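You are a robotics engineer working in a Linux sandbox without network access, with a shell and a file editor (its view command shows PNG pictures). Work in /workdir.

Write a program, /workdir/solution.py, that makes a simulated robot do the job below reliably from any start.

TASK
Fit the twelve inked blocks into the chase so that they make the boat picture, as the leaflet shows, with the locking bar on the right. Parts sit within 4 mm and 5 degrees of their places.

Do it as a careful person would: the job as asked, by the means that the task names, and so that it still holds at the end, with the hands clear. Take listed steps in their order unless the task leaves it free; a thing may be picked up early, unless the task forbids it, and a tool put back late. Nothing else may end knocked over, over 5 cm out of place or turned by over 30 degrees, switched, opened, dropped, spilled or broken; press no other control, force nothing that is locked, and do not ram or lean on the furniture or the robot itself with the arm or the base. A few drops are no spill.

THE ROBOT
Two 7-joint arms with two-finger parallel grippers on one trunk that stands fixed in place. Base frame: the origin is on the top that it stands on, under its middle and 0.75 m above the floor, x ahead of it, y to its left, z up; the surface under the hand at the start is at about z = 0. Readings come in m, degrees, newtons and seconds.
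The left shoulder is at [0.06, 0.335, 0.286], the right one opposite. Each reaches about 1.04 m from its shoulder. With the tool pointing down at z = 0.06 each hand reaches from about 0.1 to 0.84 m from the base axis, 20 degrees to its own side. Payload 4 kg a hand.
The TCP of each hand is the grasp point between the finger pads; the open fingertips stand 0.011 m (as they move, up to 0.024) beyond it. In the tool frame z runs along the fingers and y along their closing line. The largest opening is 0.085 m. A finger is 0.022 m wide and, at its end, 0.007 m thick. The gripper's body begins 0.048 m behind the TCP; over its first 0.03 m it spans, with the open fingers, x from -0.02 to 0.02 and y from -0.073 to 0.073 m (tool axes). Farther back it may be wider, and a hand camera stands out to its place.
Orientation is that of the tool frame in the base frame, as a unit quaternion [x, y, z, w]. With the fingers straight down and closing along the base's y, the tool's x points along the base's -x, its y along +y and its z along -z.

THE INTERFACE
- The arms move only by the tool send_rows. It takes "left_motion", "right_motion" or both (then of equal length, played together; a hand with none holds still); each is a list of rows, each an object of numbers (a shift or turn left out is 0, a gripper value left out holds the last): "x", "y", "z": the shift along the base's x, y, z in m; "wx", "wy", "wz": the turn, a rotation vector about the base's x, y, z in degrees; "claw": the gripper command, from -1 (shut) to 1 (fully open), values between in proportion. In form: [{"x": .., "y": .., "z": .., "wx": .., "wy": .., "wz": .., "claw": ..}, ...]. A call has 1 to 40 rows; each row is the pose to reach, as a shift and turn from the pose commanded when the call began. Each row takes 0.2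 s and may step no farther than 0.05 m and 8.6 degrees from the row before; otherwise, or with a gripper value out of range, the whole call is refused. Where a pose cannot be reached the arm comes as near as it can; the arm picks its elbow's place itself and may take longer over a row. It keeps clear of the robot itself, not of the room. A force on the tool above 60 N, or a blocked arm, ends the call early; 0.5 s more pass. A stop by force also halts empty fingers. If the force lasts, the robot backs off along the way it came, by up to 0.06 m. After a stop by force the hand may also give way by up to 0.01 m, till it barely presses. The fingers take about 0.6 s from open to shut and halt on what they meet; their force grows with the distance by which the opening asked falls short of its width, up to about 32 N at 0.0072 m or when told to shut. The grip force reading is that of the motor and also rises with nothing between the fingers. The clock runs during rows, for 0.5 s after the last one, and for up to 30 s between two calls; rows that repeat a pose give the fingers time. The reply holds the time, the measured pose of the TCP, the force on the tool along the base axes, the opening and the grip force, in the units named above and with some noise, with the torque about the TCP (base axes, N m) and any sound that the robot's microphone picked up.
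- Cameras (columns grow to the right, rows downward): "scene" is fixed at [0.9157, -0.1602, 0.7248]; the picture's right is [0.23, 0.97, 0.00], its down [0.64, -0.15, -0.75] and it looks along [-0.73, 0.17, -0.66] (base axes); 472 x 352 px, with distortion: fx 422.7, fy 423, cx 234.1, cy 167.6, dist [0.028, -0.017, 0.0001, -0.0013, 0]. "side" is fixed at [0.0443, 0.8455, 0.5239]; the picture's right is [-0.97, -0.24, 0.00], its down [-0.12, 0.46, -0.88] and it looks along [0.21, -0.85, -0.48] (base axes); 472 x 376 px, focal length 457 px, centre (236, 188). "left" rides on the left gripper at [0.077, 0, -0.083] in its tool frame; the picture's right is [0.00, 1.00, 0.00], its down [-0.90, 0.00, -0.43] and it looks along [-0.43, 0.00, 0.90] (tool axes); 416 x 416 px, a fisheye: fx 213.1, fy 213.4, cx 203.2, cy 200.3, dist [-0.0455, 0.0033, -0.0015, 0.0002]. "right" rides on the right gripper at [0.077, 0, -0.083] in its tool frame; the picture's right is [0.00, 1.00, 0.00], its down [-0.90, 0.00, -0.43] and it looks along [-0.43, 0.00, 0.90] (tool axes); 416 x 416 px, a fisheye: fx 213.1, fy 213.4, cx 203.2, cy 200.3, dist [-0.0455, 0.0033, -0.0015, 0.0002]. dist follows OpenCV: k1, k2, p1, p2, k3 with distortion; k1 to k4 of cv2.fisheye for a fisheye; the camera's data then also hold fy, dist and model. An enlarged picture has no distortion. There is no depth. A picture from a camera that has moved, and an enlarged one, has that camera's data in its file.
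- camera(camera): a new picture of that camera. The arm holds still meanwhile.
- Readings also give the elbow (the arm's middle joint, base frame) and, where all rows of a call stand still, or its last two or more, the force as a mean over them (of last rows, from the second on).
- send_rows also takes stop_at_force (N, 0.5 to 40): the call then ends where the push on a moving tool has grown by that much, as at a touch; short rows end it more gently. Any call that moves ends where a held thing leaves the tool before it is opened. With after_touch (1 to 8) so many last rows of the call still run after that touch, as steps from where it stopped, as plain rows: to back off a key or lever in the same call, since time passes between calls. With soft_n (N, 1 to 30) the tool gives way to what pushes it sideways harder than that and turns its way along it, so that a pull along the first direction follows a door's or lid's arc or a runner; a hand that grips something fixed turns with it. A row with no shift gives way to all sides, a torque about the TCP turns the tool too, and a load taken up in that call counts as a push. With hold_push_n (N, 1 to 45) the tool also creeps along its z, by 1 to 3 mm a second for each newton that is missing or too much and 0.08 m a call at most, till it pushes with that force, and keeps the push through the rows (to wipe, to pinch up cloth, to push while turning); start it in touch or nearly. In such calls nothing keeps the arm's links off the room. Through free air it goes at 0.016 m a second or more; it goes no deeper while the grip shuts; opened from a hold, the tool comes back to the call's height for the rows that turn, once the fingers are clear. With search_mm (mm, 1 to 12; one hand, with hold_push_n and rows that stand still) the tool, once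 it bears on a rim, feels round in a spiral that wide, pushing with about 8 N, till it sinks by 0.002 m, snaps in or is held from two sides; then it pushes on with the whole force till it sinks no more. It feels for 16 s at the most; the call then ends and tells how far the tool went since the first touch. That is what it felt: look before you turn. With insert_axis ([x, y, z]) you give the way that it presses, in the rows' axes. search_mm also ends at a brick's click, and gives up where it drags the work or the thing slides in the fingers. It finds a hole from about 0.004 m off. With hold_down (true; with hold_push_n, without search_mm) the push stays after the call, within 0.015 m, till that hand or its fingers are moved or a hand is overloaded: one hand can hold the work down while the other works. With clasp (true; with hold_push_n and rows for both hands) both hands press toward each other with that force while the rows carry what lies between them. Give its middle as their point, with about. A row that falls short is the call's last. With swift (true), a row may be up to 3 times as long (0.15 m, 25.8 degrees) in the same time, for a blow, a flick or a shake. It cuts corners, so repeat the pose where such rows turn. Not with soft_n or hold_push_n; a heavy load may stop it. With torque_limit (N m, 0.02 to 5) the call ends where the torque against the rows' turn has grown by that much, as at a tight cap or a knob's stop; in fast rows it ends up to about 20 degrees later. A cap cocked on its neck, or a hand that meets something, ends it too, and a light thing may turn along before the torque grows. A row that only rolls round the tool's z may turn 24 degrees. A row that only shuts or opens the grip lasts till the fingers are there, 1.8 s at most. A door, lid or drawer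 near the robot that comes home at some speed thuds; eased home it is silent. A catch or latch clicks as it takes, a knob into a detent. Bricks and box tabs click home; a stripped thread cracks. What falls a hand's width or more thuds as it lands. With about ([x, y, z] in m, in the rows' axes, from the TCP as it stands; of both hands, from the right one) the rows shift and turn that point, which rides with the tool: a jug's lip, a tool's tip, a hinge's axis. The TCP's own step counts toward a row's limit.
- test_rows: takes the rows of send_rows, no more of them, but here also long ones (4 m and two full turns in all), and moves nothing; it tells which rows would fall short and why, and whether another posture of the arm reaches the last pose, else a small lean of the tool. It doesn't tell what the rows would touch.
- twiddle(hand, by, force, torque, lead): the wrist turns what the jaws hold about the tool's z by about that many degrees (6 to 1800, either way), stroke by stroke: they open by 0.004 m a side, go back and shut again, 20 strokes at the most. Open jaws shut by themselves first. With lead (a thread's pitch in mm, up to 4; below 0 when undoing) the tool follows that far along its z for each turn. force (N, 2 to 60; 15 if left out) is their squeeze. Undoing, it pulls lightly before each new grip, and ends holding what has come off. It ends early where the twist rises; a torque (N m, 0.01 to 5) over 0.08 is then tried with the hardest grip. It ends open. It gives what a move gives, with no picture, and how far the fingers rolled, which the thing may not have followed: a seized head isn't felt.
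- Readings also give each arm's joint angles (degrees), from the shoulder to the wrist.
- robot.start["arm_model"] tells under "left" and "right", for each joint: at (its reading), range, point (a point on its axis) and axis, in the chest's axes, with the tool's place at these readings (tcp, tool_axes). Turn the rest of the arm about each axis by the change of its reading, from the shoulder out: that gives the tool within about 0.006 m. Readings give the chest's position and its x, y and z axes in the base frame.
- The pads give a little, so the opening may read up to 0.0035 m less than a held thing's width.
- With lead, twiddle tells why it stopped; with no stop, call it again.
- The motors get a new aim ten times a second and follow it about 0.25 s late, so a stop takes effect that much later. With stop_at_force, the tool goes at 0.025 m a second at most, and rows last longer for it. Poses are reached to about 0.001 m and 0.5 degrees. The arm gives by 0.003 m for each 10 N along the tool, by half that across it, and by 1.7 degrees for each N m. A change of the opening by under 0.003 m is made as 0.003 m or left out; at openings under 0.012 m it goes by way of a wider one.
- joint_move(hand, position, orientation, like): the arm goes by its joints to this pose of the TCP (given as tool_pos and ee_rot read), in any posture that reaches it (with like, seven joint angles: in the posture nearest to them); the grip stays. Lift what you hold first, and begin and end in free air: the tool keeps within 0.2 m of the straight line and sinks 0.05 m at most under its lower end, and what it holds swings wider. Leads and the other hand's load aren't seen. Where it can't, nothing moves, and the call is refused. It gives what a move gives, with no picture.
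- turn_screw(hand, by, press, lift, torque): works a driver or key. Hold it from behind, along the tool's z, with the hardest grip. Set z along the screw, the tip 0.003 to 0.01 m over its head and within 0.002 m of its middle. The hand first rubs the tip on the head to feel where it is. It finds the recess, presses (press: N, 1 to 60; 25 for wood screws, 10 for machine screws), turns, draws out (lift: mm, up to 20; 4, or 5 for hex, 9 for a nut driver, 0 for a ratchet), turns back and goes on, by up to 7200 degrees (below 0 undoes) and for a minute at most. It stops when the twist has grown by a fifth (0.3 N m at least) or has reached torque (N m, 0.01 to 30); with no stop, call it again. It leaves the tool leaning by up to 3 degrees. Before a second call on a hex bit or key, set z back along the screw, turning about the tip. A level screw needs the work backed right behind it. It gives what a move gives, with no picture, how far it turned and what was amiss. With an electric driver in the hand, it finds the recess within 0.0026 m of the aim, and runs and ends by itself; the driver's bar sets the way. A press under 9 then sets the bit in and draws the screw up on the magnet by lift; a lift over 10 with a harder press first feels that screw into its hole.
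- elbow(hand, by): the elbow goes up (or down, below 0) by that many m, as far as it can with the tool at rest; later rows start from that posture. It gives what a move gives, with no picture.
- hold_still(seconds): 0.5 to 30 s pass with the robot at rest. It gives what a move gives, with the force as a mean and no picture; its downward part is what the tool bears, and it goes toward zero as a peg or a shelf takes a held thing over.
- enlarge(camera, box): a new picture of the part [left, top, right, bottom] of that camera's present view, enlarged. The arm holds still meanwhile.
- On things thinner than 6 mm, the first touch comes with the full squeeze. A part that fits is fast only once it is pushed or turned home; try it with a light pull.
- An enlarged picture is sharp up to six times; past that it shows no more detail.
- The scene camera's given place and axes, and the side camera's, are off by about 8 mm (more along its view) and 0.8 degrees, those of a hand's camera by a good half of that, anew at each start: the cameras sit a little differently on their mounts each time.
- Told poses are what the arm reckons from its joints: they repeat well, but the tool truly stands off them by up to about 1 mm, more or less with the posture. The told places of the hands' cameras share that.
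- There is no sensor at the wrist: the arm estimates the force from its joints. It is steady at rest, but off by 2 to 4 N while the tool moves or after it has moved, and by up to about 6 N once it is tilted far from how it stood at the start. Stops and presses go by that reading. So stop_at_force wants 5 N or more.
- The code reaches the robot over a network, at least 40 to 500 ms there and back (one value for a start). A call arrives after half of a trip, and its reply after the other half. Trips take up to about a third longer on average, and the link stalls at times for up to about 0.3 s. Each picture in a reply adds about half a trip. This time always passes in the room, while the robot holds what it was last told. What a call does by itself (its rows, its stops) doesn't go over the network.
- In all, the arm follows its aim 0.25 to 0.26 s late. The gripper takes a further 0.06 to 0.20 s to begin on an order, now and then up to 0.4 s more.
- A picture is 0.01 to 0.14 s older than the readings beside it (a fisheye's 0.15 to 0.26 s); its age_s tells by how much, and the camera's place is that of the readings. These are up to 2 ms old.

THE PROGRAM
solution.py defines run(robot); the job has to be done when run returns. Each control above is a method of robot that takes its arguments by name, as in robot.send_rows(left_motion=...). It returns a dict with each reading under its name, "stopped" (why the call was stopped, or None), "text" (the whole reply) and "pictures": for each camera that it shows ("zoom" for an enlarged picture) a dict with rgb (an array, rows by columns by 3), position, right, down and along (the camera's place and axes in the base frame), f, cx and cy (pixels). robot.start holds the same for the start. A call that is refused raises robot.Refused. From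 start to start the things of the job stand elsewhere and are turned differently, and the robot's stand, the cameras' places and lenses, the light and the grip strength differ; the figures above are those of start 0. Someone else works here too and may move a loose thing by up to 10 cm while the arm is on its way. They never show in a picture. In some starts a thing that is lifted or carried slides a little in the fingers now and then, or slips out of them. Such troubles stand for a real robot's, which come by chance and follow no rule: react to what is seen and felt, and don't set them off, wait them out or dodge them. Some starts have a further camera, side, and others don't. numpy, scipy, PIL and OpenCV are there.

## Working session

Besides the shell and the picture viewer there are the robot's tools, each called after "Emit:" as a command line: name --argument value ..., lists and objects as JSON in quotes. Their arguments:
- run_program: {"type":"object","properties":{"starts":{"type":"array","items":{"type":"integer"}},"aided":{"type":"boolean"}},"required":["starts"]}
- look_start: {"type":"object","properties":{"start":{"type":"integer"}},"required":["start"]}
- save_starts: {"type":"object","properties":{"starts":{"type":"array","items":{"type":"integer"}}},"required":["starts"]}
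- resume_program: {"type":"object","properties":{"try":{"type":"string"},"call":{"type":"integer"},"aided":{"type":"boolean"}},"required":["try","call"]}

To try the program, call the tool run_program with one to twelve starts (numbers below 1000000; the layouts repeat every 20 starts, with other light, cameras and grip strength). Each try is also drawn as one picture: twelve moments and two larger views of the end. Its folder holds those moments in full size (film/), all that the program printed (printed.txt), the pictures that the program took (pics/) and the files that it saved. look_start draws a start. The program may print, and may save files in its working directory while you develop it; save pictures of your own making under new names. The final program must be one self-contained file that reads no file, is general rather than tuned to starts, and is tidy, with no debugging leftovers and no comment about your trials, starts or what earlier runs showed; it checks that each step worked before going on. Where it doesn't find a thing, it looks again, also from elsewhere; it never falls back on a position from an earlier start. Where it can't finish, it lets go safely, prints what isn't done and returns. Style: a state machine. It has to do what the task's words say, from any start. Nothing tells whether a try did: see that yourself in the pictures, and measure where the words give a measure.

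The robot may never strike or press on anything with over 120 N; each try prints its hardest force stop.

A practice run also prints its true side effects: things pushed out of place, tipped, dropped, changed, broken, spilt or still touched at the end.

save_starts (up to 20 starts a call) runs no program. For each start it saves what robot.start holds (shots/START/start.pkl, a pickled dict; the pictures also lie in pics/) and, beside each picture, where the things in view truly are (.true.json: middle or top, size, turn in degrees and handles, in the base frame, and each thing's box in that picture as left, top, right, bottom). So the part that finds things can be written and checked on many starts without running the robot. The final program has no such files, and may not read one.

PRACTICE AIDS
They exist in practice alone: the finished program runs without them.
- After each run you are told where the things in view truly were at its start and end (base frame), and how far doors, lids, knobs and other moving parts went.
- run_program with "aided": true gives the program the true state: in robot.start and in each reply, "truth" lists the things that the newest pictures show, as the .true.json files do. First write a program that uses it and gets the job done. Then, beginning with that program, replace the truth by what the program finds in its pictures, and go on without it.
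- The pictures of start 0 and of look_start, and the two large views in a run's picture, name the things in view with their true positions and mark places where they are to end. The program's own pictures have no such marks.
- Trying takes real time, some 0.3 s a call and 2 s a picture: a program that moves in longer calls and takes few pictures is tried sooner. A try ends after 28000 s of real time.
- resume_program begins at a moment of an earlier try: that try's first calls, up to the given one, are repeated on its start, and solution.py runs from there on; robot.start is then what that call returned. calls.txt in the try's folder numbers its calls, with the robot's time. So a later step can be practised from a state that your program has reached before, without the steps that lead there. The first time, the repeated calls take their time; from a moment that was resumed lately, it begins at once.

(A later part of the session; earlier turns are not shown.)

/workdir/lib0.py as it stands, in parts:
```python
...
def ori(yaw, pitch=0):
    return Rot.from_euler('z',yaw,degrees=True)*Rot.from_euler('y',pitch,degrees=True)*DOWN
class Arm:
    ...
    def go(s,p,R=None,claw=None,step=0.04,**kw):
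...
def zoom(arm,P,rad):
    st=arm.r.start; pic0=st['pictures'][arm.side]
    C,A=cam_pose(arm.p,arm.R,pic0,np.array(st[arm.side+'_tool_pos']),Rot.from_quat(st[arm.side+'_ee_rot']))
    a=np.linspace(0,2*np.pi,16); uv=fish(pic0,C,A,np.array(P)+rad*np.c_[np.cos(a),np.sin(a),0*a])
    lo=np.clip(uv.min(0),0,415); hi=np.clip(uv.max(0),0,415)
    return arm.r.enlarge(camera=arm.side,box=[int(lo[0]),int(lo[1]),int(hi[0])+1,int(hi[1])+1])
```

Emit:
run_program --starts '[9]'

```text
start 9: the program ran to its end; ended at 21 s after 37 calls; force stops 0; side effects: none; picture: runs/005_start9/film.png
truly, at the start (base frame, m): hull block middle [0.399, 0.309, 0.023], turned -54.0 degrees; sea block middle [0.3, -0.309, 0.023], turned -71.0 degrees; wake block middle [0.289, 0.351, 0.023], turned -108.0 degrees; dawn sky block middle [0.429, -0.386, 0.023], turned -2.0 degrees; headland block middle [0.179, -0.197, 0.023], turned 171.0 degrees; jib block middle [0.306, 0.242, 0.023], turned -86.0 degrees; locking bar middle [0.405, 0.02, 0.022], turned 0.0 degrees; sail block middle [0.214, 0.204, 0.023], turned -105.0 degrees; hill block middle [0.403, -0.185, 0.023], turned -147.0 degrees; cloud block middle [0.217, 0.33, 0.023], turned -10.0 degrees; topsail block middle [0.299, -0.17, 0.023], turned -170.0 degrees; sun block middle [0.434, 0.142, 0.023], turned 93.0 degrees; gull block middle [0.185, -0.328, 0.023], turned -160.0 degrees; woodcut leaflet middle [0.592, -0.003, 0.133], turned -91.0 degrees; woodcut board middle [0.305, 0.02, 0.006], turned -90.0 degrees; printing chase middle [0.275, 0.02, 0.019], turned -90.0 degrees
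truly, at the end (base frame, m): hull block middle [0.399, 0.309, 0.023], turned -54.0 degrees; sea block middle [0.3, -0.309, 0.023], turned -71.0 degrees; wake block middle [0.289, 0.351, 0.023], turned -108.0 degrees; dawn sky block middle [0.429, -0.386, 0.023], turned -2.0 degrees; headland block middle [0.179, -0.197, 0.023], turned 171.0 degrees; jib block middle [0.306, 0.242, 0.023], turned -86.0 degrees; locking bar middle [0.405, 0.02, 0.022], turned 0.0 degrees; sail block middle [0.214, 0.204, 0.023], turned -105.0 degrees; hill block middle [0.403, -0.185, 0.023], turned -147.0 degrees; cloud block middle [0.217, 0.33, 0.023], turned -10.0 degrees; topsail block middle [0.299, -0.17, 0.023], turned -170.0 degrees; sun block middle [0.434, 0.142, 0.023], turned 93.0 degrees; gull block middle [0.185, -0.328, 0.023], turned -160.0 degrees; printing chase middle [0.275, 0.02, 0.019], turned -90.0 degrees; woodcut board middle [0.305, 0.02, 0.006], turned -90.0 degrees; woodcut leaflet middle [0.592, -0.003, 0.133], turned -91.0 degrees
0.076 m and 0.0 degrees; no clear posture reaches the last pose from here; it does with the tool turned by [-30.0, 0.0, 0.0] degrees about the base axes)
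([0.123, -0.205, 0.045], 0, [np.float64(-13.4), np.float64(6.8), np.float64(0.0)]) 0.6 right hand would fall short: row 3 (row 3: joint 4 at its end (1 is at the shoulder); short by 0.01 m and 0.0 degrees; no clear posture reaches the last pose from here; it does with the tool turned by [-15.0, 0.0, 2.0] degrees about the base axes)
([0.123, -0.205, 0.045], 0, [np.float64(-26.8), np.float64(13.5), np.float64(0.0)]) 0.4 every row is in reach
([0.123, -0.205, 0.045], -90, [np.float64(-0.0), np.float64(0.0), np.float64(0.0)]) 0.7 right hand would fall short: row 2, 3 (row 2: joint 4 at its end (1 is at the shoulder); short by 0.078 m and 0.0 degrees; no clear posture reaches the last pose from here; it does with the tool turned by [0.0, 30.0, 0.0] degrees about the base axes)
([0.123, -0.205, 0.045], -90, [np.float64(-13.4), np.float64(6.8), np.float64(0.0)]) 0.6 right hand would fall short: row 3 (row 3: joint 4 at its end (1 is at the shoulder); short by 0.024 m and 0.0 degrees; no clear posture reaches the last pose from here; it does with the tool turned by [0.0, 15.0, -3.0] degrees about the base axes)
([0.123, -0.205, 0.045], -90, [np.float64(-26.8), np.float64(13.5), np.float64(0.0)]) 0.3 every row is in reach
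([0.174, -0.466, 0.045], 0, [np.float64(0.0), np.float64(0.0), np.float64(0.0)]) 0.5 right hand would fall short: row 2, 3 (row 2: joint 4 at its end (1 is at the shoulder); short by 0.023 m and 0.0 degrees; no clear posture reaches the last pose from here; it does with the tool turned by [0.0, 15.0, 0.0] degrees about the base axes)
([0.174, -0.466, 0.045], 0, [np.float64(11.5), np.float64(9.6), np.float64(0.0)]) 0.3 every row is in reach
([0.174, -0.466, 0.045], 0, [np.float64(23.0), np.float64(19.3), np.float64(0.0)]) 0.3 every row is in reach
([0.174, -0.466, 0.045], -90, [np.float64(0.0), np.float64(0.0), np.float64(0.0)]) 0.5 right hand would fall short: row 2, 3 (row 2: joint 4 at its end (1 is at the shoulder); short by 0.028 m and 0.0 degrees; no clear posture reaches the last pose from here; it does with the tool turned by [0.0, 15.0, 0.0] degrees about the base axes)
([0.174, -0.466, 0.045], -90, [np.float64(11.5), np.float64(9.6), np.float64(0.0)]) 0.3 every row is in reach
([0.174, -0.466, 0.045], -90, [np.float64(23.0), np.float64(19.3), np.float64(0.0)]) 0.3 every row is in reach
```

```bash
cd /workdir; sed -e 's/np.float64//g' -e 's/right hand would fall short//' -e 's/ (1 is at the shoulder)//' -e 's/degrees about the base axes//' -e 's/no clear posture reaches the last pose from here/NOPOST/' runs/005_start9/printed.txt | head -26 | cut -c1-280
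```

```text
([0.3, -0.3, 0.05], 0, [0, 0, 0]) 0.7 every row is in reach
{'stopped': None, 'text': 'every row is in reach', 'every row is in reach': '', 'pictures': {}}
([0.33, -0.07, 0.05], 90, [0, 0, 0]) 0.4 every row is in reach
([0.33, -0.07, 0.05], 120, [0, 0, 0]) 0.6 : row 3 (row 3: joint 6, 7 at its end; short by 0.039 m and 2.0 degrees; another posture of the arm reaches the last pose)
([0.33, -0.07, 0.05], -240, [0, 0, 0]) 0.4 every row is in reach
([0.33, -0.07, 0.05], -280, [0, 0, 0]) 0.5 every row is in reach
([0.217, -0.33, 0.045], 0, [(-0.0), (0.0), (0.0)]) 0.5 : row 2, 3 (row 2: joint 4 at its end; short by 0.035 m and 0.0 degrees; NOPOST; it does with the tool turned by [0.0, 15.0, 0.0] )
([0.217, -0.33, 0.045], 0, [(-0.0), (15.0), (0.0)]) 0.4 every row is in reach
([0.217, -0.33, 0.045], 0, [(-0.0), (30.0), (0.0)]) 0.3 every row is in reach
([0.217, -0.33, 0.045], -90, [(-0.0), (0.0), (0.0)]) 0.6 : row 2, 3 (row 2: joint 4 at its end; short by 0.037 m and 0.0 degrees; NOPOST; it does with the tool turned by [0.0, 15.0, 0.0] )
([0.217, -0.33, 0.045], -90, [(-0.0), (15.0), (0.0)]) 0.4 every row is in reach
([0.217, -0.33, 0.045], -90, [(-0.0), (30.0), (0.0)]) 0.5 every row is in reach
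([0.185, -0.33, 0.045], 0, [(-0.0), (0.0), (0.0)]) 0.6 : row 2, 3 (row 2: joint 4 at its end; short by 0.062 m and 0.0 degrees; NOPOST; it does with the tool turned by [-21.0, 21.0, 0.0] )
([0.185, -0.33, 0.045], 0, [(-0.0), (15.0), (0.0)]) 0.5 : row 3 (row 3: joint 4 at its end; short by 0.054 m and 0.0 degrees; NOPOST; it does with the tool turned by [-10.0, 11.0, 3.0] )
([0.185, -0.33, 0.045], 0, [(-0.0), (30.0), (0.0)]) 0.6 every row is in reach
([0.185, -0.33, 0.045], -90, [(-0.0), (0.0), (0.0)]) 0.6 : row 2, 3 (row 2: joint 4 at its end; short by 0.063 m and 0.0 degrees; NOPOST; it does with the tool turned by [0.0, 30.0, 0.0] )
([0.185, -0.33, 0.045], -90, [(-0.0), (15.0), (0.0)]) 0.7 : row 3 (row 3: joint 4 at its end; short by 0.054 m and 0.0 degrees; NOPOST; it does with the tool turned by [0.0, 15.0, 0.0] )
([0.185, -0.33, 0.045], -90, [(-0.0), (30.0), (0.0)]) 0.4 every row is in reach
([0.16, -0.344, 0.045], 0, [(0.0), (0.0), (0.0)]) 0.6 : row 2, 3 (row 2: joint 4 at its end; short by 0.083 m and 0.0 degrees; NOPOST; it does with the tool turned by [0.0, 30.0, 0.0] )
([0.16, -0.344, 0.045], 0, [(2.1), (14.9), (0.0)]) 0.5 : row 2, 3 (row 2: the arm would meet the robot's body; short by 0.028 m and 0.0 degrees; NOPOST; it does with the tool turned by [0.0, 15.0, 1.0] )
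([0.16, -0.344, 0.045], 0, [(4.2), (29.7), (0.0)]) 0.4 every row is in reach
([0.16, -0.344, 0.045], -90, [(0.0), (0.0), (0.0)]) 0.7 : row 2, 3 (row 2: joint 4 at its end; short by 0.085 m and 0.0 degrees; NOPOST)
([0.16, -0.344, 0.045], -90, [(2.1), (14.9), (0.0)]) 0.7 : row 2, 3 (row 2: joint 4 at its end; short by 0.023 m and 0.0 degrees; NOPOST)
([0.16, -0.344, 0.045], -90, [(4.2), (29.7), (0.0)]) 0.5 : row 2, 3 (row 2: the arm would meet the robot's body; short by 0.009 m and 0.0 degrees; NOPOST; it does with the tool turned by [0.0, 15.0, 1.0] )
([0.123, -0.205, 0.045], 0, [(-0.0), (0.0), (0.0)]) 0.5 : row 2, 3 (row 2: joint 4 at its end; short by 0.076 m and 0.0 degrees; NOPOST; it does with the tool turned by [-30.0, 0.0, 0.0] )
([0.123, -0.205, 0.045], 0, [(-13.4), (6.8), (0.0)]) 0.6 : row 3 (row 3: joint 4 at its end; short by 0.01 m and 0.0 degrees; NOPOST; it does with the tool turned by [-15.0, 0.0, 2.0] )
```

```bash
cd /workdir; cat lib0.py > solution.py; cat >> solution.py <<'EOF'
import time
def run(robot):
    t0=time.time()
    L=Arm(robot,'left'); R=Arm(robot,'right')
    T={t['name']:t for t in robot.start['truth']}
    out=[]
    def rec(tag,arm,o):
        for t in o.pop('truth',[]): T[t['name']]=t
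        out.append((tag,arm.side,o))
    def turn(A,p,y0,y1,**kw):
        p0=A.p.copy()
        if abs(y1-y0)>170: A.go((p0+p)/2,ori((y0+y1)/2))
        return A.go(p,ori(y1),**kw)
    L.go([0.36,0.42,0.30]); rec('tile',L,zoom(L,[0.29,0.42,0.03],0.2))
    R.go([0.36,-0.40,0.30]); rec('tile',R,zoom(R,[0.29,-0.40,0.03],0.2))
    L.go([0.36,0.14,0.30]); rec('tile',L,zoom(L,[0.29,0.14,0.03],0.2)); L.go([0.33,0.5,0.30])
    R.go([0.36,-0.13,0.30]); rec('tile',R,zoom(R,[0.29,-0.13,0.03],0.2))
    print(robot.test_rows(right_motion=[{'wz':-120},{'wz':120},{'wz':100}])['text'])
    print(robot.test_rows(right_motion=[{'wz':60},{'wz':120},{'wz':140}])['text'])
    ch=np.array(T['printing chase']['centre'])
    for A,s in ((R,-1),(L,1)):
        y0=0
        for yaw,d,z in ((0,0.05,0.15),(90*s,0.05,0.2),(180*s,0.05,0.15)):
            o=turn(A,ch+[d*np.cos(np.radians(yaw)),d*np.sin(np.radians(yaw)),z],y0,yaw); y0=yaw
            rec('chase',A,zoom(A,ch,0.125))
        turn(A,ch+[0,0,0.05],y0,90*s,claw=0.1); y0=90*s
        o=A.go(ch+[0,0,0.01],stop_at_force=6); A.p[2]=o[A.side+'_tool_pos'][2]; rec('touch',A,o)
        A.go(ch+[0,0,0.1],claw=0.6)
        for n in sorted(T):
            if not (n.endswith('block') or n=='locking bar'): continue
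            c=np.array(T[n]['centre']); d=np.hypot(c[0]-0.06,c[1]-0.33*s)
            if (c[1]-ch[1])*s<0 and n!='locking bar' or n=='locking bar' and s>0: continue
            yaw=(T[n]['yaw']-90*s+90)%180-90+90*s
            p=np.array([c[0],c[1],0.13])
            if d<0.2: p[0]=0.06+np.sqrt(0.04-(c[1]-0.33*s)**2); yaw=0
            if c[0]>ch[0]+0.1 and np.cos(np.radians(yaw))<-0.3: yaw-=180*s
            turn(A,np.array([0.3,(A.p[1]+p[1])/2,0.15]),y0,(y0+yaw)/2)
            o=turn(A,p,(y0+yaw)/2,yaw); y0=yaw
            if np.linalg.norm(o[A.side+'_tool_pos']-A.p)>0.003:
                print(n,yaw,o['stopped'],o[A.side+'_tool_pos'],A.p,o['text'][-200:]); A.p=np.array(o[A.side+'_tool_pos']); A.R=Rot.from_quat(o[A.side+'_ee_rot'])
            c[2]+=0.011
            rec(n,A,zoom(A,c,0.09 if n=='locking bar' else 0.07 if n.startswith('hull') else 0.055))
        turn(A,np.array([0.3,0.5*s,0.3]),y0,0)
    print('real',time.time()-t0)
    st=dict(robot.start); st['truth']=list(T.values())
    pickle.dump((st,out),open('out.pkl','wb'))
EOF
```

```text
(no output)
```

Emit:
run_program --starts '[0,1,2,3,5,6,11,13]' --aided true

```text
start 0: the program ran to its end; ended at 122 s after 70 calls; force stops 0; side effects: none; picture: runs/006_start0/film.png
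truly, at the start (base frame, m): hull block middle [0.402, 0.31, 0.023], turned 170.0 degrees; sea block middle [0.318, -0.294, 0.023], turned 42.0 degrees; wake block middle [0.304, 0.413, 0.023], turned 89.0 degrees; dawn sky block middle [0.414, -0.329, 0.023], turned -166.0 degrees; headland block middle [0.153, -0.174, 0.019], turned -35.0 degrees; jib block middle [0.298, 0.225, 0.023], turned -70.0 degrees; locking bar middle [0.386, 0.081, 0.022], turned -176.0 degrees; sail block middle [0.213, 0.204, 0.023], turned -105.0 degrees; hill block middle [0.406, -0.132, 0.023], turned -80.0 degrees; cloud block middle [0.217, 0.33, 0.023], turned -10.0 degrees; topsail block middle [0.321, -0.178, 0.023], turned 168.0 degrees; sun block middle [0.405, 0.203, 0.023], turned -49.0 degrees; gull block middle [0.187, -0.344, 0.023], turned 11.0 degrees; woodcut leaflet middle [0.58, 0.077, 0.133], turned -93.0 degrees; woodcut board middle [0.305, 0.02, 0.006], turned -90.0 degrees; printing chase middle [0.275, 0.02, 0.019], turned -90.0 degrees
truly, at the end (base frame, m): hull block middle [0.402, 0.31, 0.023], turned 170.0 degrees; sea block middle [0.318, -0.294, 0.023], turned 42.0 degrees; wake block middle [0.304, 0.413, 0.023], turned 88.0 degrees; dawn sky block middle [0.414, -0.329, 0.023], turned -166.0 degrees; headland block middle [0.153, -0.174, 0.019], turned -34.0 degrees; jib block middle [0.298, 0.225, 0.023], turned -70.0 degrees; locking bar middle [0.386, 0.081, 0.022], turned -176.0 degrees; sail block middle [0.213, 0.204, 0.023], turned -105.0 degrees; hill block middle [0.406, -0.132, 0.023], turned -80.0 degrees; cloud block middle [0.217, 0.33, 0.023], turned -10.0 degrees; topsail block middle [0.321, -0.178, 0.023], turned 168.0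 degrees; sun block middle [0.405, 0.203, 0.023], turned -49.0 degrees; gull block middle [0.187, -0.344, 0.023], turned 11.0 degrees; napkin middle [0.562, 0.427, 0.018], its own corners [[0.598, 0.461, 0.001], [0.642, 0.378, 0.001], [0.567, 0.5, 0.001], [0.527, 0.52, 0.001]], 22% lying open
right hand would fall short: row 2, 3 (row 2: joint 6, 7 at its end (1 is at the shoulder); short by 0.002 m and 19.0 degrees; another posture of the arm reaches the last pose)
right hand would fall short: row 2, 3 (row 2: joint 6, 7 at its end (1 is at the shoulder); short by 0.002 m and 19.0 degrees; another posture of the arm reaches the last pose)
real 128.88863277435303

start 1: the program ran to its end; ended at 131 s after 70 calls; force stops 0; side effects: none; picture: runs/006_start1/film.png
truly, at the start (base frame, m): hull block middle [0.359, 0.355, 0.023], turned 55.0 degrees; sea block middle [0.303, -0.348, 0.023], turned 82.0 degrees; wake block middle [0.322, 0.476, 0.02], turned -163.0 degrees; dawn sky block middle [0.383, -0.364, 0.023], turned -172.0 degrees; headland block middle [0.208, -0.179, 0.023], turned 66.0 degrees; jib block middle [0.298, 0.225, 0.023], turned -70.0 degrees; locking bar middle [0.405, 0.02, 0.022], turned 0.0 degrees; sail block middle [0.214, 0.204, 0.023], turned -105.0 degrees; hill block middle [0.403, -0.149, 0.023], turned 164.0 degrees; cloud block middle [0.217, 0.33, 0.023], turned -10.0 degrees; topsail block middle [0.299, -0.17, 0.023], turned -170.0 degrees; sun block middle [0.376, 0.229, 0.023], turned -88.0 degrees; gull block middle [0.195, -0.318, 0.023], turned 101.0 degrees; woodcut leaflet middle [0.575, 0.0, 0.133], turned -92.0 degrees; napkin middle [0.562, 0.427, 0.018], its own corners [[0.598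, 0.461, 0.001], [0.642, 0.378, 0.001], [0.567, 0.5, 0.001], [0.527, 0.52, 0.001]], 22% lying open; woodcut board middle [0.305, 0.02, 0.006], turned -90.0 degrees
truly, at the end (base frame, m): hull block middle [0.359, 0.355, 0.023], turned 55.0 degrees; sea block middle [0.303, -0.348, 0.023], turned 82.0 degrees; wake block middle [0.321, 0.476, 0.02], turned -163.0 degrees; dawn sky block middle [0.383, -0.364, 0.023], turned -172.0 degrees; headland block middle [0.208, -0.179, 0.023], turned 66.0 degrees; jib block middle [0.298, 0.225, 0.023], turned -70.0 degrees; locking bar middle [0.405, 0.02, 0.022], turned 0.0 degrees; sail block middle [0.214, 0.204, 0.023], turned -105.0 degrees; hill block middle [0.403, -0.149, 0.023], turned 164.0 degrees; cloud block middle [0.217, 0.33, 0.023], turned -10.0 degrees; topsail block middle [0.299, -0.17, 0.023], turned -170.0 degrees; sun block middle [0.376, 0.229, 0.023], turned -88.0 degrees; gull block middle [0.195, -0.318, 0.023], turned 101.0 degrees; napkin middle [0.562, 0.427, 0.018], its own corners [[0.598, 0.461, 0.001], [0.642, 0.378, 0.001], [0.567, 0.5, 0.001], [0.527, 0.52, 0.001]], 22% lying open
right hand would fall short: row 2, 3 (row 2: joint 6, 7 at its end (1 is at the shoulder); short by 0.002 m and 19.0 degrees; another posture of the arm reaches the last pose)
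right hand would fall short: row 2, 3 (row 2: joint 6, 7 at its end (1 is at the shoulder); short by 0.002 m and 19.0 degrees; another posture of the arm reaches the last pose)
real 133.62895131111145

start 2: the program ran to its end; ended at 138 s after 70 calls; force stops 0; side effects: none; picture: runs/006_start2/film.png
truly, at the start (base frame, m): hull block middle [0.34, 0.299, 0.023], turned -82.0 degrees; sea block middle [0.304, -0.349, 0.023], turned 103.0 degrees; wake block middle [0.249, 0.325, 0.023], turned 80.0 degrees; dawn sky block middle [0.363, -0.428, 0.023], turned -147.0 degrees; headland block middle [0.112, -0.207, 0.021], turned 17.0 degrees; jib block middle [0.27, 0.183, 0.023], turned -162.0 degrees; locking bar middle [0.349, -0.064, 0.022], turned 180.0 degrees; sail block middle [0.164, 0.154, 0.023], turned -105.0 degrees; hill block middle [0.35, -0.227, 0.023], turned -108.0 degrees; cloud block middle [0.167, 0.28, 0.023], turned -10.0 degrees; topsail block middle [0.249, -0.22, 0.023], turned -170.0 degrees; sun block middle [0.37, 0.085, 0.023], turned 176.0 degrees; gull block middle [0.159, -0.432, 0.023], turned 132.0 degrees; woodcut leaflet middle [0.525, 0.065, 0.133], turned -87.0 degrees; napkin middle [0.512, 0.377, 0.018], its own corners [[0.548, 0.411, 0.001], [0.592, 0.328, 0.001], [0.517, 0.45, 0.001], [0.477, 0.47, 0.001]], 22% lying open; woodcut board middle [0.255, -0.03, 0.006], turned -90.0 degrees
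truly, at the end (base frame, m): hull block middle [0.34, 0.299, 0.023], turned -82.0 degrees; sea block middle [0.304, -0.349, 0.023], turned 103.0 degrees; wake block middle [0.249, 0.325, 0.023], turned 80.0 degrees; dawn sky block middle [0.363, -0.428, 0.023], turned -147.0 degrees; headland block middle [0.111, -0.207, 0.021], turned 17.0 degrees; jib block middle [0.27, 0.183, 0.023], turned -162.0 degrees; locking bar middle [0.349, -0.064, 0.022], turned 180.0 degrees; sail block middle [0.164, 0.154, 0.023], turned -105.0 degrees; hill block middle [0.35, -0.227, 0.023], turned -108.0 degrees; cloud block middle [0.167, 0.28, 0.023], turned -10.0 degrees; topsail block middle [0.249, -0.22, 0.023], turned -170.0 degrees; sun block middle [0.37, 0.085, 0.023], turned 176.0 degrees; gull block middle [0.159, -0.432, 0.023], turned 132.0 degrees; napkin middle [0.512, 0.377, 0.018], its own corners [[0.548, 0.411, 0.001], [0.592, 0.328, 0.001], [0.517, 0.45, 0.001], [0.477, 0.47, 0.001]], 22% lying open
right hand would fall short: row 1, 2 (row 1: joint 7 at its end (1 is at the shoulder); short by 0.0 m and 119.0 degrees; another posture of the arm reaches the last pose)
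every row is in reach
dawn sky block 33.0 None [0.5429, -0.7355, 0.1305] [ 0.363 -0.428  0.13 ] ht_elbow: [0.306, -0.547, 0.549]
right joints allow a turn about the tool's z of: [280.0, -120.0]
chest position: [-0.0001, 0.0, 0.2857]
chest axes: [[1.0, 0.0, 0.0], [0.0, 1.0, 0.0], [0.0, 0.0, 1.0]]
real 140.7249834537506

start 3: the program ran to its end; ended at 119 s after 70 calls; force stops 0; side effects: none; picture: runs/006_start3/film.png
truly, at the start (base frame, m): hull block middle [0.39, 0.449, 0.023], turned -82.0 degrees; sea block middle [0.305, -0.253, 0.023], turned 48.0 degrees; wake block middle [0.307, 0.513, 0.023], turned 47.0 degrees; dawn sky block middle [0.388, -0.25, 0.023], turned -85.0 degrees; headland block middle [0.119, -0.076, 0.011], turned -161.0 degrees; jib block middle [0.298, 0.325, 0.023], turned -70.0 degrees; locking bar middle [0.426, 0.063, 0.022], turned 8.0 degrees; sail block middle [0.214, 0.304, 0.023], turned -105.0 degrees; hill block middle [0.388, -0.069, 0.023], turned -75.0 degrees; cloud block middle [0.217, 0.43, 0.023], turned -10.0 degrees; topsail block middle [0.299, -0.07, 0.023], turned -170.0 degrees; sun block middle [0.407, 0.271, 0.023], turned 20.0 degrees; gull block middle [0.207, -0.227, 0.023], turned 8.0 degrees; napkin middle [0.562, 0.527, 0.018], its own corners [[0.598, 0.561, 0.001], [0.642, 0.478, 0.001], [0.567, 0.6, 0.001], [0.527, 0.62, 0.001]], 22% lying open; printing chase middle [0.275, 0.12, 0.019], turned -90.0 degrees; woodcut board middle [0.305, 0.12, 0.006], turned -90.0 degrees
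truly, at the end (base frame, m): hull block middle [0.39, 0.449, 0.023], turned -82.0 degrees; sea block middle [0.305, -0.253, 0.023], turned 48.0 degrees; wake block middle [0.307, 0.513, 0.023], turned 47.0 degrees; dawn sky block middle [0.388, -0.25, 0.023], turned -85.0 degrees; headland block middle [0.119, -0.076, 0.011], turned -161.0 degrees; jib block middle [0.298, 0.325, 0.023], turned -70.0 degrees; locking bar middle [0.426, 0.063, 0.022], turned 8.0 degrees; sail block middle [0.214, 0.304, 0.023], turned -105.0 degrees; hill block middle [0.388, -0.069, 0.023], turned -75.0 degrees; cloud block middle [0.217, 0.43, 0.023], turned -10.0 degrees; topsail block middle [0.299, -0.07, 0.023], turned -170.0 degrees; sun block middle [0.407, 0.271, 0.023], turned 20.0 degrees; gull block middle [0.207, -0.227, 0.023], turned 8.0 degrees; napkin middle [0.562, 0.527, 0.018], its own corners [[0.598, 0.561, 0.001], [0.642, 0.478, 0.001], [0.567, 0.6, 0.001], [0.527, 0.62, 0.001]], 22% lying open
right hand would fall short: row 2, 3 (row 2: joint 6, 7 at its end (1 is at the shoulder); short by 0.002 m and 19.0 degrees; another posture of the arm reaches the last pose)
right hand would fall short: row 2, 3 (row 2: joint 6, 7 at its end (1 is at the shoulder); short by 0.002 m and 19.0 degrees; another posture of the arm reaches the last pose)
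cloud block 0 None [0.3034, 0.4611, 0.1298] [0.23320508 0.43       0.13      ] ght_elbow: [0.055, -0.678, 0.523]
left joints allow a turn about the tool's z of: [290.0, -250.0]
chest position: [-0.0, 0.0001, 0.2858]
chest axes: [[1.0, 0.0, 0.0], [0.0, 1.0, 0.0], [0.0, 0.0, 1.0]]
jib block 110.0 None [0.2977, 0.3453, 0.136] [0.298 0.325 0.13 ] 
right_elbow: [0.055, -0.678, 0.523]
left joints allow a turn about the tool's z of: [360.0, 0.0]
chest position: [-0.0, 0.0001, 0.2858]
chest axes: [[1.0, 0.0, 0.0], [0.0, 1.0, 0.0], [0.0, 0.0, 1.0]]
real 123.68474650382996

start 5: the program ran to its end; ended at 122 s after 71 calls; force stops 0; side effects: none; picture: runs/006_start5/film.png
truly, at the start (base frame, m): hull block middle [0.39, 0.299, 0.023], turned -82.0 degrees; sea block middle [0.352, -0.401, 0.023], turned 118.0 degrees; wake block middle [0.305, 0.354, 0.023], turned -7.0 degrees; dawn sky block middle [0.449, -0.396, 0.02], turned 89.0 degrees; headland block middle [0.178, -0.215, 0.023], turned 14.0 degrees; jib block middle [0.298, 0.175, 0.023], turned -70.0 degrees; locking bar middle [0.405, -0.03, 0.022], turned 0.0 degrees; sail block middle [0.214, 0.154, 0.023], turned -105.0 degrees; hill block middle [0.403, -0.205, 0.023], turned -142.0 degrees; cloud block middle [0.217, 0.28, 0.023], turned -10.0 degrees; topsail block middle [0.299, -0.22, 0.023], turned -170.0 degrees; sun block middle [0.409, 0.176, 0.023], turned -85.0 degrees; gull block middle [0.18, -0.314, 0.023], turned -141.0 degrees; woodcut leaflet middle [0.578, -0.06, 0.133], turned -95.0 degrees; woodcut board middle [0.305, -0.03, 0.006], turned -90.0 degrees; printing chase middle [0.275, -0.03, 0.019], turned -90.0 degrees
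truly, at the end (base frame, m): hull block middle [0.39, 0.299, 0.023], turned -82.0 degrees; sea block middle [0.352, -0.401, 0.023], turned 118.0 degrees; wake block middle [0.305, 0.354, 0.023], turned -7.0 degrees; dawn sky block middle [0.449, -0.396, 0.02], turned 89.0 degrees; headland block middle [0.178, -0.215, 0.023], turned 14.0 degrees; jib block middle [0.298, 0.175, 0.023], turned -70.0 degrees; locking bar middle [0.405, -0.03, 0.022], turned 0.0 degrees; sail block middle [0.214, 0.154, 0.023], turned -105.0 degrees; hill block middle [0.403, -0.205, 0.023], turned -142.0 degrees; cloud block middle [0.217, 0.28, 0.023], turned -10.0 degrees; topsail block middle [0.299, -0.22, 0.023], turned -170.0 degrees; sun block middle [0.409, 0.176, 0.023], turned -85.0 degrees; gull block middle [0.18, -0.314, 0.023], turned -141.0 degrees; napkin middle [0.562, 0.377, 0.018], its own corners [[0.598, 0.411, 0.001], [0.642, 0.328, 0.001], [0.567, 0.45, 0.001], [0.527, 0.47, 0.001]], 22% lying open
right hand would fall short: row 2, 3 (row 2: joint 6, 7 at its end (1 is at the shoulder); short by 0.002 m and 19.0 degrees; another posture of the arm reaches the last pose)
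right hand would fall short: row 2, 3 (row 2: joint 6, 7 at its end (1 is at the shoulder); short by 0.002 m and 19.0 degrees; another posture of the arm reaches the last pose)
real 126.49367141723633

start 6: the program ran to its end; ended at 116 s after 70 calls; force stops 0; side effects: none; picture: runs/006_start6/film.png
truly, at the start (base frame, m): hull block middle [0.332, 0.441, 0.023], turned -33.0 degrees; sea block middle [0.308, -0.194, 0.023], turned 37.0 degrees; wake block middle [0.28, 0.553, 0.023], turned -136.0 degrees; dawn sky block middle [0.418, -0.265, 0.023], turned -56.0 degrees; headland block middle [0.144, -0.096, 0.017], turned 76.0 degrees; jib block middle [0.313, 0.341, 0.023], turned -14.0 degrees; locking bar middle [0.405, 0.12, 0.022], turned 0.0 degrees; sail block middle [0.214, 0.304, 0.023], turned -105.0 degrees; hill block middle [0.388, -0.069, 0.023], turned -75.0 degrees; cloud block middle [0.217, 0.43, 0.023], turned -10.0 degrees; topsail block middle [0.299, -0.07, 0.023], turned -170.0 degrees; sun block middle [0.386, 0.312, 0.023], turned -115.0 degrees; gull block middle [0.136, -0.212, 0.017], turned 35.0 degrees; napkin middle [0.562, 0.527, 0.018], its own corners [[0.598, 0.561, 0.001], [0.642, 0.478, 0.001], [0.567, 0.6, 0.001], [0.527, 0.62, 0.001]], 22% lying open; woodcut leaflet middle [0.575, 0.059, 0.133], turned -91.0 degrees; printing chase middle [0.275, 0.12, 0.019], turned -90.0 degrees
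truly, at the end (base frame, m): hull block middle [0.332, 0.441, 0.023], turned -33.0 degrees; sea block middle [0.308, -0.194, 0.023], turned 37.0 degrees; wake block middle [0.28, 0.553, 0.023], turned -136.0 degrees; dawn sky block middle [0.418, -0.265, 0.023], turned -56.0 degrees; headland block middle [0.144, -0.096, 0.017], turned 76.0 degrees; jib block middle [0.313, 0.341, 0.023], turned -14.0 degrees; locking bar middle [0.405, 0.12, 0.022], turned 0.0 degrees; sail block middle [0.214, 0.304, 0.023], turned -105.0 degrees; hill block middle [0.388, -0.069, 0.023], turned -75.0 degrees; cloud block middle [0.217, 0.43, 0.023], turned -10.0 degrees; topsail block middle [0.299, -0.07, 0.023], turned -170.0 degrees; sun block middle [0.386, 0.312, 0.023], turned -115.0 degrees; gull block middle [0.136, -0.212, 0.017], turned 35.0 degrees; napkin middle [0.562, 0.527, 0.018], its own corners [[0.598, 0.561, 0.001], [0.642, 0.478, 0.001], [0.567, 0.6, 0.001], [0.527, 0.62, 0.001]], 22% lying open
right hand would fall short: row 2, 3 (row 2: joint 6, 7 at its end (1 is at the shoulder); short by 0.002 m and 19.0 degrees; another posture of the arm reaches the last pose)
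right hand would fall short: row 2, 3 (row 2: joint 6, 7 at its end (1 is at the shoulder); short by 0.002 m and 19.0 degrees; another posture of the arm reaches the last pose)
cloud block 0 None [0.3043, 0.459, 0.1308] [0.23320508 0.43       0.13      ] t_elbow: [-0.01, -0.5309, 0.6491]
left joints allow a turn about the tool's z of: [190.0, -250.0]
chest position: [-0.0001, 0.0, 0.2858]
chest axes: [[1.0, 0.0, 0.0], [0.0, 1.0, 0.0], [0.0, 0.0, 1.0]]
real 123.17165017127991

start 11: the program ran to its end; ended at 117 s after 70 calls; force stops 0; side effects: none; picture: runs/006_start11/film.png
truly, at the start (base frame, m): hull block middle [0.39, 0.449, 0.023], turned -82.0 degrees; sea block middle [0.324, -0.251, 0.023], turned 143.0 degrees; wake block middle [0.299, 0.475, 0.023], turned 80.0 degrees; dawn sky block middle [0.447, -0.251, 0.021], turned 161.0 degrees; headland block middle [0.187, -0.089, 0.023], turned -69.0 degrees; jib block middle [0.36, 0.332, 0.023], turned -31.0 degrees; locking bar middle [0.405, 0.12, 0.022], turned 0.0 degrees; sail block middle [0.214, 0.304, 0.023], turned -105.0 degrees; hill block middle [0.42, -0.066, 0.023], turned -54.0 degrees; cloud block middle [0.217, 0.43, 0.023], turned -10.0 degrees; topsail block middle [0.299, -0.07, 0.023], turned -170.0 degrees; sun block middle [0.437, 0.231, 0.023], turned -89.0 degrees; gull block middle [0.156, -0.207, 0.019], turned 58.0 degrees; woodcut leaflet middle [0.578, 0.099, 0.133], turned -91.0 degrees; napkin middle [0.562, 0.527, 0.018], its own corners [[0.598, 0.561, 0.001], [0.642, 0.478, 0.001], [0.567, 0.6, 0.001], [0.527, 0.62, 0.001]], 22% lying open; printing chase middle [0.275, 0.12, 0.019], turned -90.0 degrees
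truly, at the end (base frame, m): hull block middle [0.39, 0.449, 0.023], turned -82.0 degrees; sea block middle [0.324, -0.251, 0.023], turned 143.0 degrees; wake block middle [0.299, 0.475, 0.023], turned 80.0 degrees; dawn sky block middle [0.447, -0.251, 0.021], turned 162.0 degrees; headland block middle [0.187, -0.089, 0.023], turned -69.0 degrees; jib block middle [0.36, 0.332, 0.023], turned -31.0 degrees; locking bar middle [0.405, 0.12, 0.022], turned 0.0 degrees; sail block middle [0.214, 0.304, 0.023], turned -105.0 degrees; hill block middle [0.42, -0.066, 0.023], turned -54.0 degrees; cloud block middle [0.217, 0.43, 0.023], turned -10.0 degrees; topsail block middle [0.299, -0.07, 0.023], turned -170.0 degrees; sun block middle [0.437, 0.231, 0.023], turned -89.0 degrees; gull block middle [0.156, -0.207, 0.019], turned 58.0 degrees; napkin middle [0.562, 0.527, 0.018], its own corners [[0.598, 0.561, 0.001], [0.642, 0.478, 0.001], [0.567, 0.6, 0.001], [0.527, 0.62, 0.001]], 22% lying open
right hand would fall short: row 2, 3 (row 2: joint 6, 7 at its end (1 is at the shoulder); short by 0.002 m and 19.0 degrees; another posture of the arm reaches the last pose)
right hand would fall short: row 2, 3 (row 2: joint 6, 7 at its end (1 is at the shoulder); short by 0.002 m and 19.0 degrees; another posture of the arm reaches the last pose)
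cloud block 0 None [0.3044, 0.4593, 0.1302] [0.23320508 0.43       0.13      ] elbow: [0.0612, -0.682, 0.5161]
left joints allow a turn about the tool's z of: [290.0, -250.0]
chest position: [0.0001, 0.0001, 0.2859]
chest axes: [[1.0, 0.0, 0.0], [0.0, 1.0, 0.0], [0.0, 0.0, 1.0]]
jib block 149.0 None [0.3801, 0.4439, 0.132] [0.36  0.332 0.13 ] ght_elbow: [0.061, -0.6829, 0.516]
left joints allow a turn about the tool's z of: [360.0, 0.0]
chest position: [0.0001, 0.0001, 0.2859]
chest axes: [[1.0, 0.0, 0.0], [0.0, 1.0, 0.0], [0.0, 0.0, 1.0]]
sun block 91.0 None [0.3709, 0.2482, 0.1388] [0.437 0.231 0.13 ] ght_elbow: [0.061, -0.6829, 0.516]
left joints allow a turn about the tool's z of: [360.0, 0.0]
chest position: [0.0001, 0.0001, 0.2859]
chest axes: [[1.0, 0.0, 0.0], [0.0, 1.0, 0.0], [0.0, 0.0, 1.0]]
real 121.71036291122437

start 13: the program ran to its end; ended at 120 s after 70 calls; force stops 0; side effects: none; picture: runs/006_start13/film.png
truly, at the start (base frame, m): hull block middle [0.388, 0.377, 0.023], turned 81.0 degrees; sea block middle [0.337, -0.378, 0.023], turned -26.0 degrees; wake block middle [0.299, 0.375, 0.023], turned 80.0 degrees; dawn sky block middle [0.39, -0.273, 0.023], turned -158.0 degrees; headland block middle [0.178, -0.18, 0.023], turned -54.0 degrees; jib block middle [0.298, 0.225, 0.023], turned -70.0 degrees; locking bar middle [0.4, -0.025, 0.022], turned 12.0 degrees; sail block middle [0.134, 0.172, 0.011], turned 16.0 degrees; hill block middle [0.393, -0.146, 0.023], turned -161.0 degrees; cloud block middle [0.217, 0.33, 0.023], turned -10.0 degrees; topsail block middle [0.295, -0.204, 0.023], turned 160.0 degrees; sun block middle [0.405, 0.119, 0.023], turned 174.0 degrees; gull block middle [0.157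, -0.383, 0.019], turned 115.0 degrees; woodcut leaflet middle [0.586, 0.042, 0.133], turned -93.0 degrees; woodcut board middle [0.305, 0.02, 0.006], turned -90.0 degrees; printing chase middle [0.275, 0.02, 0.019], turned -90.0 degrees
truly, at the end (base frame, m): hull block middle [0.388, 0.377, 0.023], turned 81.0 degrees; sea block middle [0.337, -0.378, 0.023], turned -26.0 degrees; wake block middle [0.299, 0.375, 0.023], turned 80.0 degrees; dawn sky block middle [0.39, -0.273, 0.023], turned -158.0 degrees; headland block middle [0.178, -0.18, 0.023], turned -54.0 degrees; jib block middle [0.298, 0.225, 0.023], turned -70.0 degrees; locking bar middle [0.4, -0.025, 0.022], turned 12.0 degrees; sail block middle [0.134, 0.172, 0.011], turned 16.0 degrees; hill block middle [0.393, -0.146, 0.023], turned -161.0 degrees; cloud block middle [0.217, 0.33, 0.023], turned -10.0 degrees; topsail block middle [0.295, -0.204, 0.023], turned 160.0 degrees; sun block middle [0.405, 0.119, 0.023], turned 174.0 degrees; gull block middle [0.157, -0.383, 0.019], turned 115.0 degrees; napkin middle [0.562, 0.427, 0.018], its own corners [[0.598, 0.461, 0.001], [0.642, 0.378, 0.001], [0.567, 0.5, 0.001], [0.527, 0.52, 0.001]], 22% lying open
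right hand would fall short: row 2, 3 (row 2: joint 6, 7 at its end (1 is at the shoulder); short by 0.002 m and 19.0 degrees; another posture of the arm reaches the last pose)
right hand would fall short: row 2, 3 (row 2: joint 6, 7 at its end (1 is at the shoulder); short by 0.002 m and 19.0 degrees; another posture of the arm reaches the last pose)
real 123.5434353351593
```

```bash
cd /workdir; ls runs; for d in runs/00[6-9]* runs/01*; do echo $d; cut -c1-200 $d/printed.txt | tail -4; done
```

```text
002_start0
003_start9
004_start9
005_start9
006_start0
006_start1
006_start11
006_start13
006_start2
006_start3
006_start5
006_start6
runs/006_start0
right hand would fall short: row 2, 3 (row 2: joint 6, 7 at its end (1 is at the shoulder); short by 0.002 m and 19.0 degrees; another posture of the arm reaches the last pose)
right hand would fall short: row 2, 3 (row 2: joint 6, 7 at its end (1 is at the shoulder); short by 0.002 m and 19.0 degrees; another posture of the arm reaches the last pose)
real 128.88863277435303
runs/006_start1
right hand would fall short: row 2, 3 (row 2: joint 6, 7 at its end (1 is at the shoulder); short by 0.002 m and 19.0 degrees; another posture of the arm reaches the last pose)
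right hand would fall short: row 2, 3 (row 2: joint 6, 7 at its end (1 is at the shoulder); short by 0.002 m and 19.0 degrees; another posture of the arm reaches the last pose)
real 133.62895131111145
runs/006_start11
left joints allow a turn about the tool's z of: [360.0, 0.0]
chest position: [0.0001, 0.0001, 0.2859]
chest axes: [[1.0, 0.0, 0.0], [0.0, 1.0, 0.0], [0.0, 0.0, 1.0]]
real 121.71036291122437
runs/006_start13
right hand would fall short: row 2, 3 (row 2: joint 6, 7 at its end (1 is at the shoulder); short by 0.002 m and 19.0 degrees; another posture of the arm reaches the last pose)
right hand would fall short: row 2, 3 (row 2: joint 6, 7 at its end (1 is at the shoulder); short by 0.002 m and 19.0 degrees; another posture of the arm reaches the last pose)
real 123.5434353351593
runs/006_start2
right joints allow a turn about the tool's z of: [280.0, -120.0]
chest position: [-0.0001, 0.0, 0.2857]
chest axes: [[1.0, 0.0, 0.0], [0.0, 1.0, 0.0], [0.0, 0.0, 1.0]]
real 140.7249834537506
runs/006_start3
left joints allow a turn about the tool's z of: [360.0, 0.0]
chest position: [-0.0, 0.0001, 0.2858]
chest axes: [[1.0, 0.0, 0.0], [0.0, 1.0, 0.0], [0.0, 0.0, 1.0]]
real 123.68474650382996
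runs/006_start5
right hand would fall short: row 2, 3 (row 2: joint 6, 7 at its end (1 is at the shoulder); short by 0.002 m and 19.0 degrees; another posture of the arm reaches the last pose)
right hand would fall short: row 2, 3 (row 2: joint 6, 7 at its end (1 is at the shoulder); short by 0.002 m and 19.0 degrees; another posture of the arm reaches the last pose)
real 126.49367141723633
runs/006_start6
left joints allow a turn about the tool's z of: [190.0, -250.0]
chest position: [-0.0001, 0.0, 0.2858]
chest axes: [[1.0, 0.0, 0.0], [0.0, 1.0, 0.0], [0.0, 0.0, 1.0]]
real 123.17165017127991
runs/01*cut: 'runs/01*/printed.txt': No such file or directory
```

```bash
cd /workdir; python3 -c "
import cv2,numpy as np,pickle
for i in range(20):
    s=pickle.load(open(f'shots/{i}/start.pkl','rb'))
    print(i,*[(np.round(s[h+'_tool_pos'],2).tolist(),np.round(s[h+'_joint angles']).astype(int).tolist()) for h in ('left','right')], s['left_ee_rot']==[0,1,0,0]==s['right_ee_rot'])
rows=[]
for n in (1,2,5,6,11,13):
    st,o=pickle.load(open(f'runs/006_start{n}/out.pkl','rb'))
    g=lambda t:cv2.resize(t[2]['pictures']['zoom']['rgb'][:,:,::-1],(270,270),interpolation=cv2.INTER_AREA)
    D={t[0]:t for t in o}
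    rows.append(np.hstack([g(o[1]),g(o[2]),g(o[0]),g(o[5]),g(D['cloud block']),g(D['jib block']),g(D['gull block'])]))
    print(n,[t[2][t[1]+'_tool_pos'][2] for t in o if t[0]=='touch'],[t[2][t[1]+'_finger_gap'] for t in o if t[0]=='touch'])
cv2.imwrite('v/b.png',np.vstack(rows))
"
```

```text
0 ([0.42, 0.2, 0.3], [-1, 12, -26, 95, 6, 74, 154]) ([0.44, -0.13, 0.27], [2, 23, -36, 90, 14, 71, 139]) True
1 ([0.5, 0.2, 0.28], [-15, 31, -50, 83, 24, 77, 143]) ([0.44, -0.13, 0.31], [0, 22, -40, 84, 14, 79, 139]) False
2 ([0.54, 0.09, 0.31], [11, 35, -32, 62, 18, 87, 141]) ([0.51, -0.36, 0.31], [34, 28, 61, 82, -25, 84, -152]) False
3 ([0.51, 0.4, 0.34], [26, 26, 56, 78, -21, 87, -152]) ([0.38, -0.0, 0.34], [47, 20, 2, 77, -1, 83, 135]) False
4 ([0.5, 0.44, 0.3], [27, 29, 65, 85, -26, 83, -141]) ([0.54, -0.09, 0.26], [9, 36, -32, 70, 19, 78, 140]) False
5 ([0.43, 0.16, 0.28], [-7, 20, -42, 94, 14, 72, 142]) ([0.41, -0.21, 0.35], [-33, 20, -73, 88, 20, 86, 140]) False
6 ([0.5, 0.39, 0.31], [23, 22, 47, 85, -17, 80, -156]) ([0.38, -0.01, 0.36], [45, 18, 1, 75, 0, 87, 135]) False
7 ([0.41, 0.21, 0.32], [-31, 20, -68, 93, 19, 80, 141]) ([0.43, -0.18, 0.33], [-11, 17, -46, 88, 12, 81, 144]) False
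8 ([0.43, 0.17, 0.3], [1, 16, -29, 92, 8, 74, 149]) ([0.5, -0.22, 0.27], [-20, 32, -56, 86, 26, 76, 142]) False
9 ([0.43, 0.16, 0.31], [-5, 18, -40, 88, 12, 78, 144]) ([0.49, -0.24, 0.29], [-26, 31, -62, 86, 28, 79, 143]) False
10 ([0.47, 0.37, 0.29], [44, 28, 77, 93, -28, 81, -144]) ([0.45, -0.08, 0.28], [56, 25, 37, 84, -16, 76, 162]) False
11 ([0.44, 0.37, 0.3], [44, 19, 69, 96, -18, 78, -153]) ([0.37, -0.04, 0.32], [36, 17, -9, 84, 2, 79, 135]) False
12 ([0.48, 0.26, 0.31], [-30, 26, -59, 86, 22, 80, 150]) ([0.43, -0.16, 0.34], [-8, 18, -44, 84, 13, 82, 143]) False
13 ([0.47, 0.27, 0.35], [-29, 23, -57, 80, 20, 87, 153]) ([0.43, -0.16, 0.28], [-5, 19, -40, 93, 13, 73, 143]) False
14 ([0.53, 0.39, 0.31], [23, 28, 50, 77, -21, 84, -154]) ([0.38, -0.0, 0.3], [46, 21, 0, 82, 0, 77, 134]) False
15 ([0.41, 0.2, 0.34], [-34, 28, -83, 89, 28, 88, 131]) ([0.5, -0.22, 0.3], [-23, 32, -62, 82, 29, 82, 141]) False
16 ([0.44, 0.45, 0.25], [18, 18, 48, 101, -15, 67, -146]) ([0.37, -0.03, 0.31], [40, 18, -5, 85, 2, 77, 135]) False
17 ([0.54, 0.07, 0.36], [19, 35, -20, 51, 11, 96, 145]) ([0.42, -0.41, 0.27], [47, 27, 86, 104, -28, 76, -135]) False
18 ([0.42, 0.18, 0.3], [0, 15, -28, 92, 7, 75, 150]) ([0.44, -0.14, 0.27], [0, 22, -37, 92, 13, 71, 141]) False
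19 ([0.4, 0.49, 0.34], [-2, 8, 28, 92, -4, 80, -150]) ([0.38, -0.0, 0.33], [48, 20, 3, 77, -1, 82, 135]) False
1 [0.0375, 0.0375] [0.0472, 0.0472]
2 [0.1493, 0.0373] [0.0473, 0.0473]
5 [0.0382, 0.0369] [0.0474, 0.0474]
6 [0.0373, 0.056] [0.0473, 0.0473]
11 [0.0374, 0.0562] [0.0472, 0.0472]
13 [0.0371, 0.0376] [0.0473, 0.0473]
```

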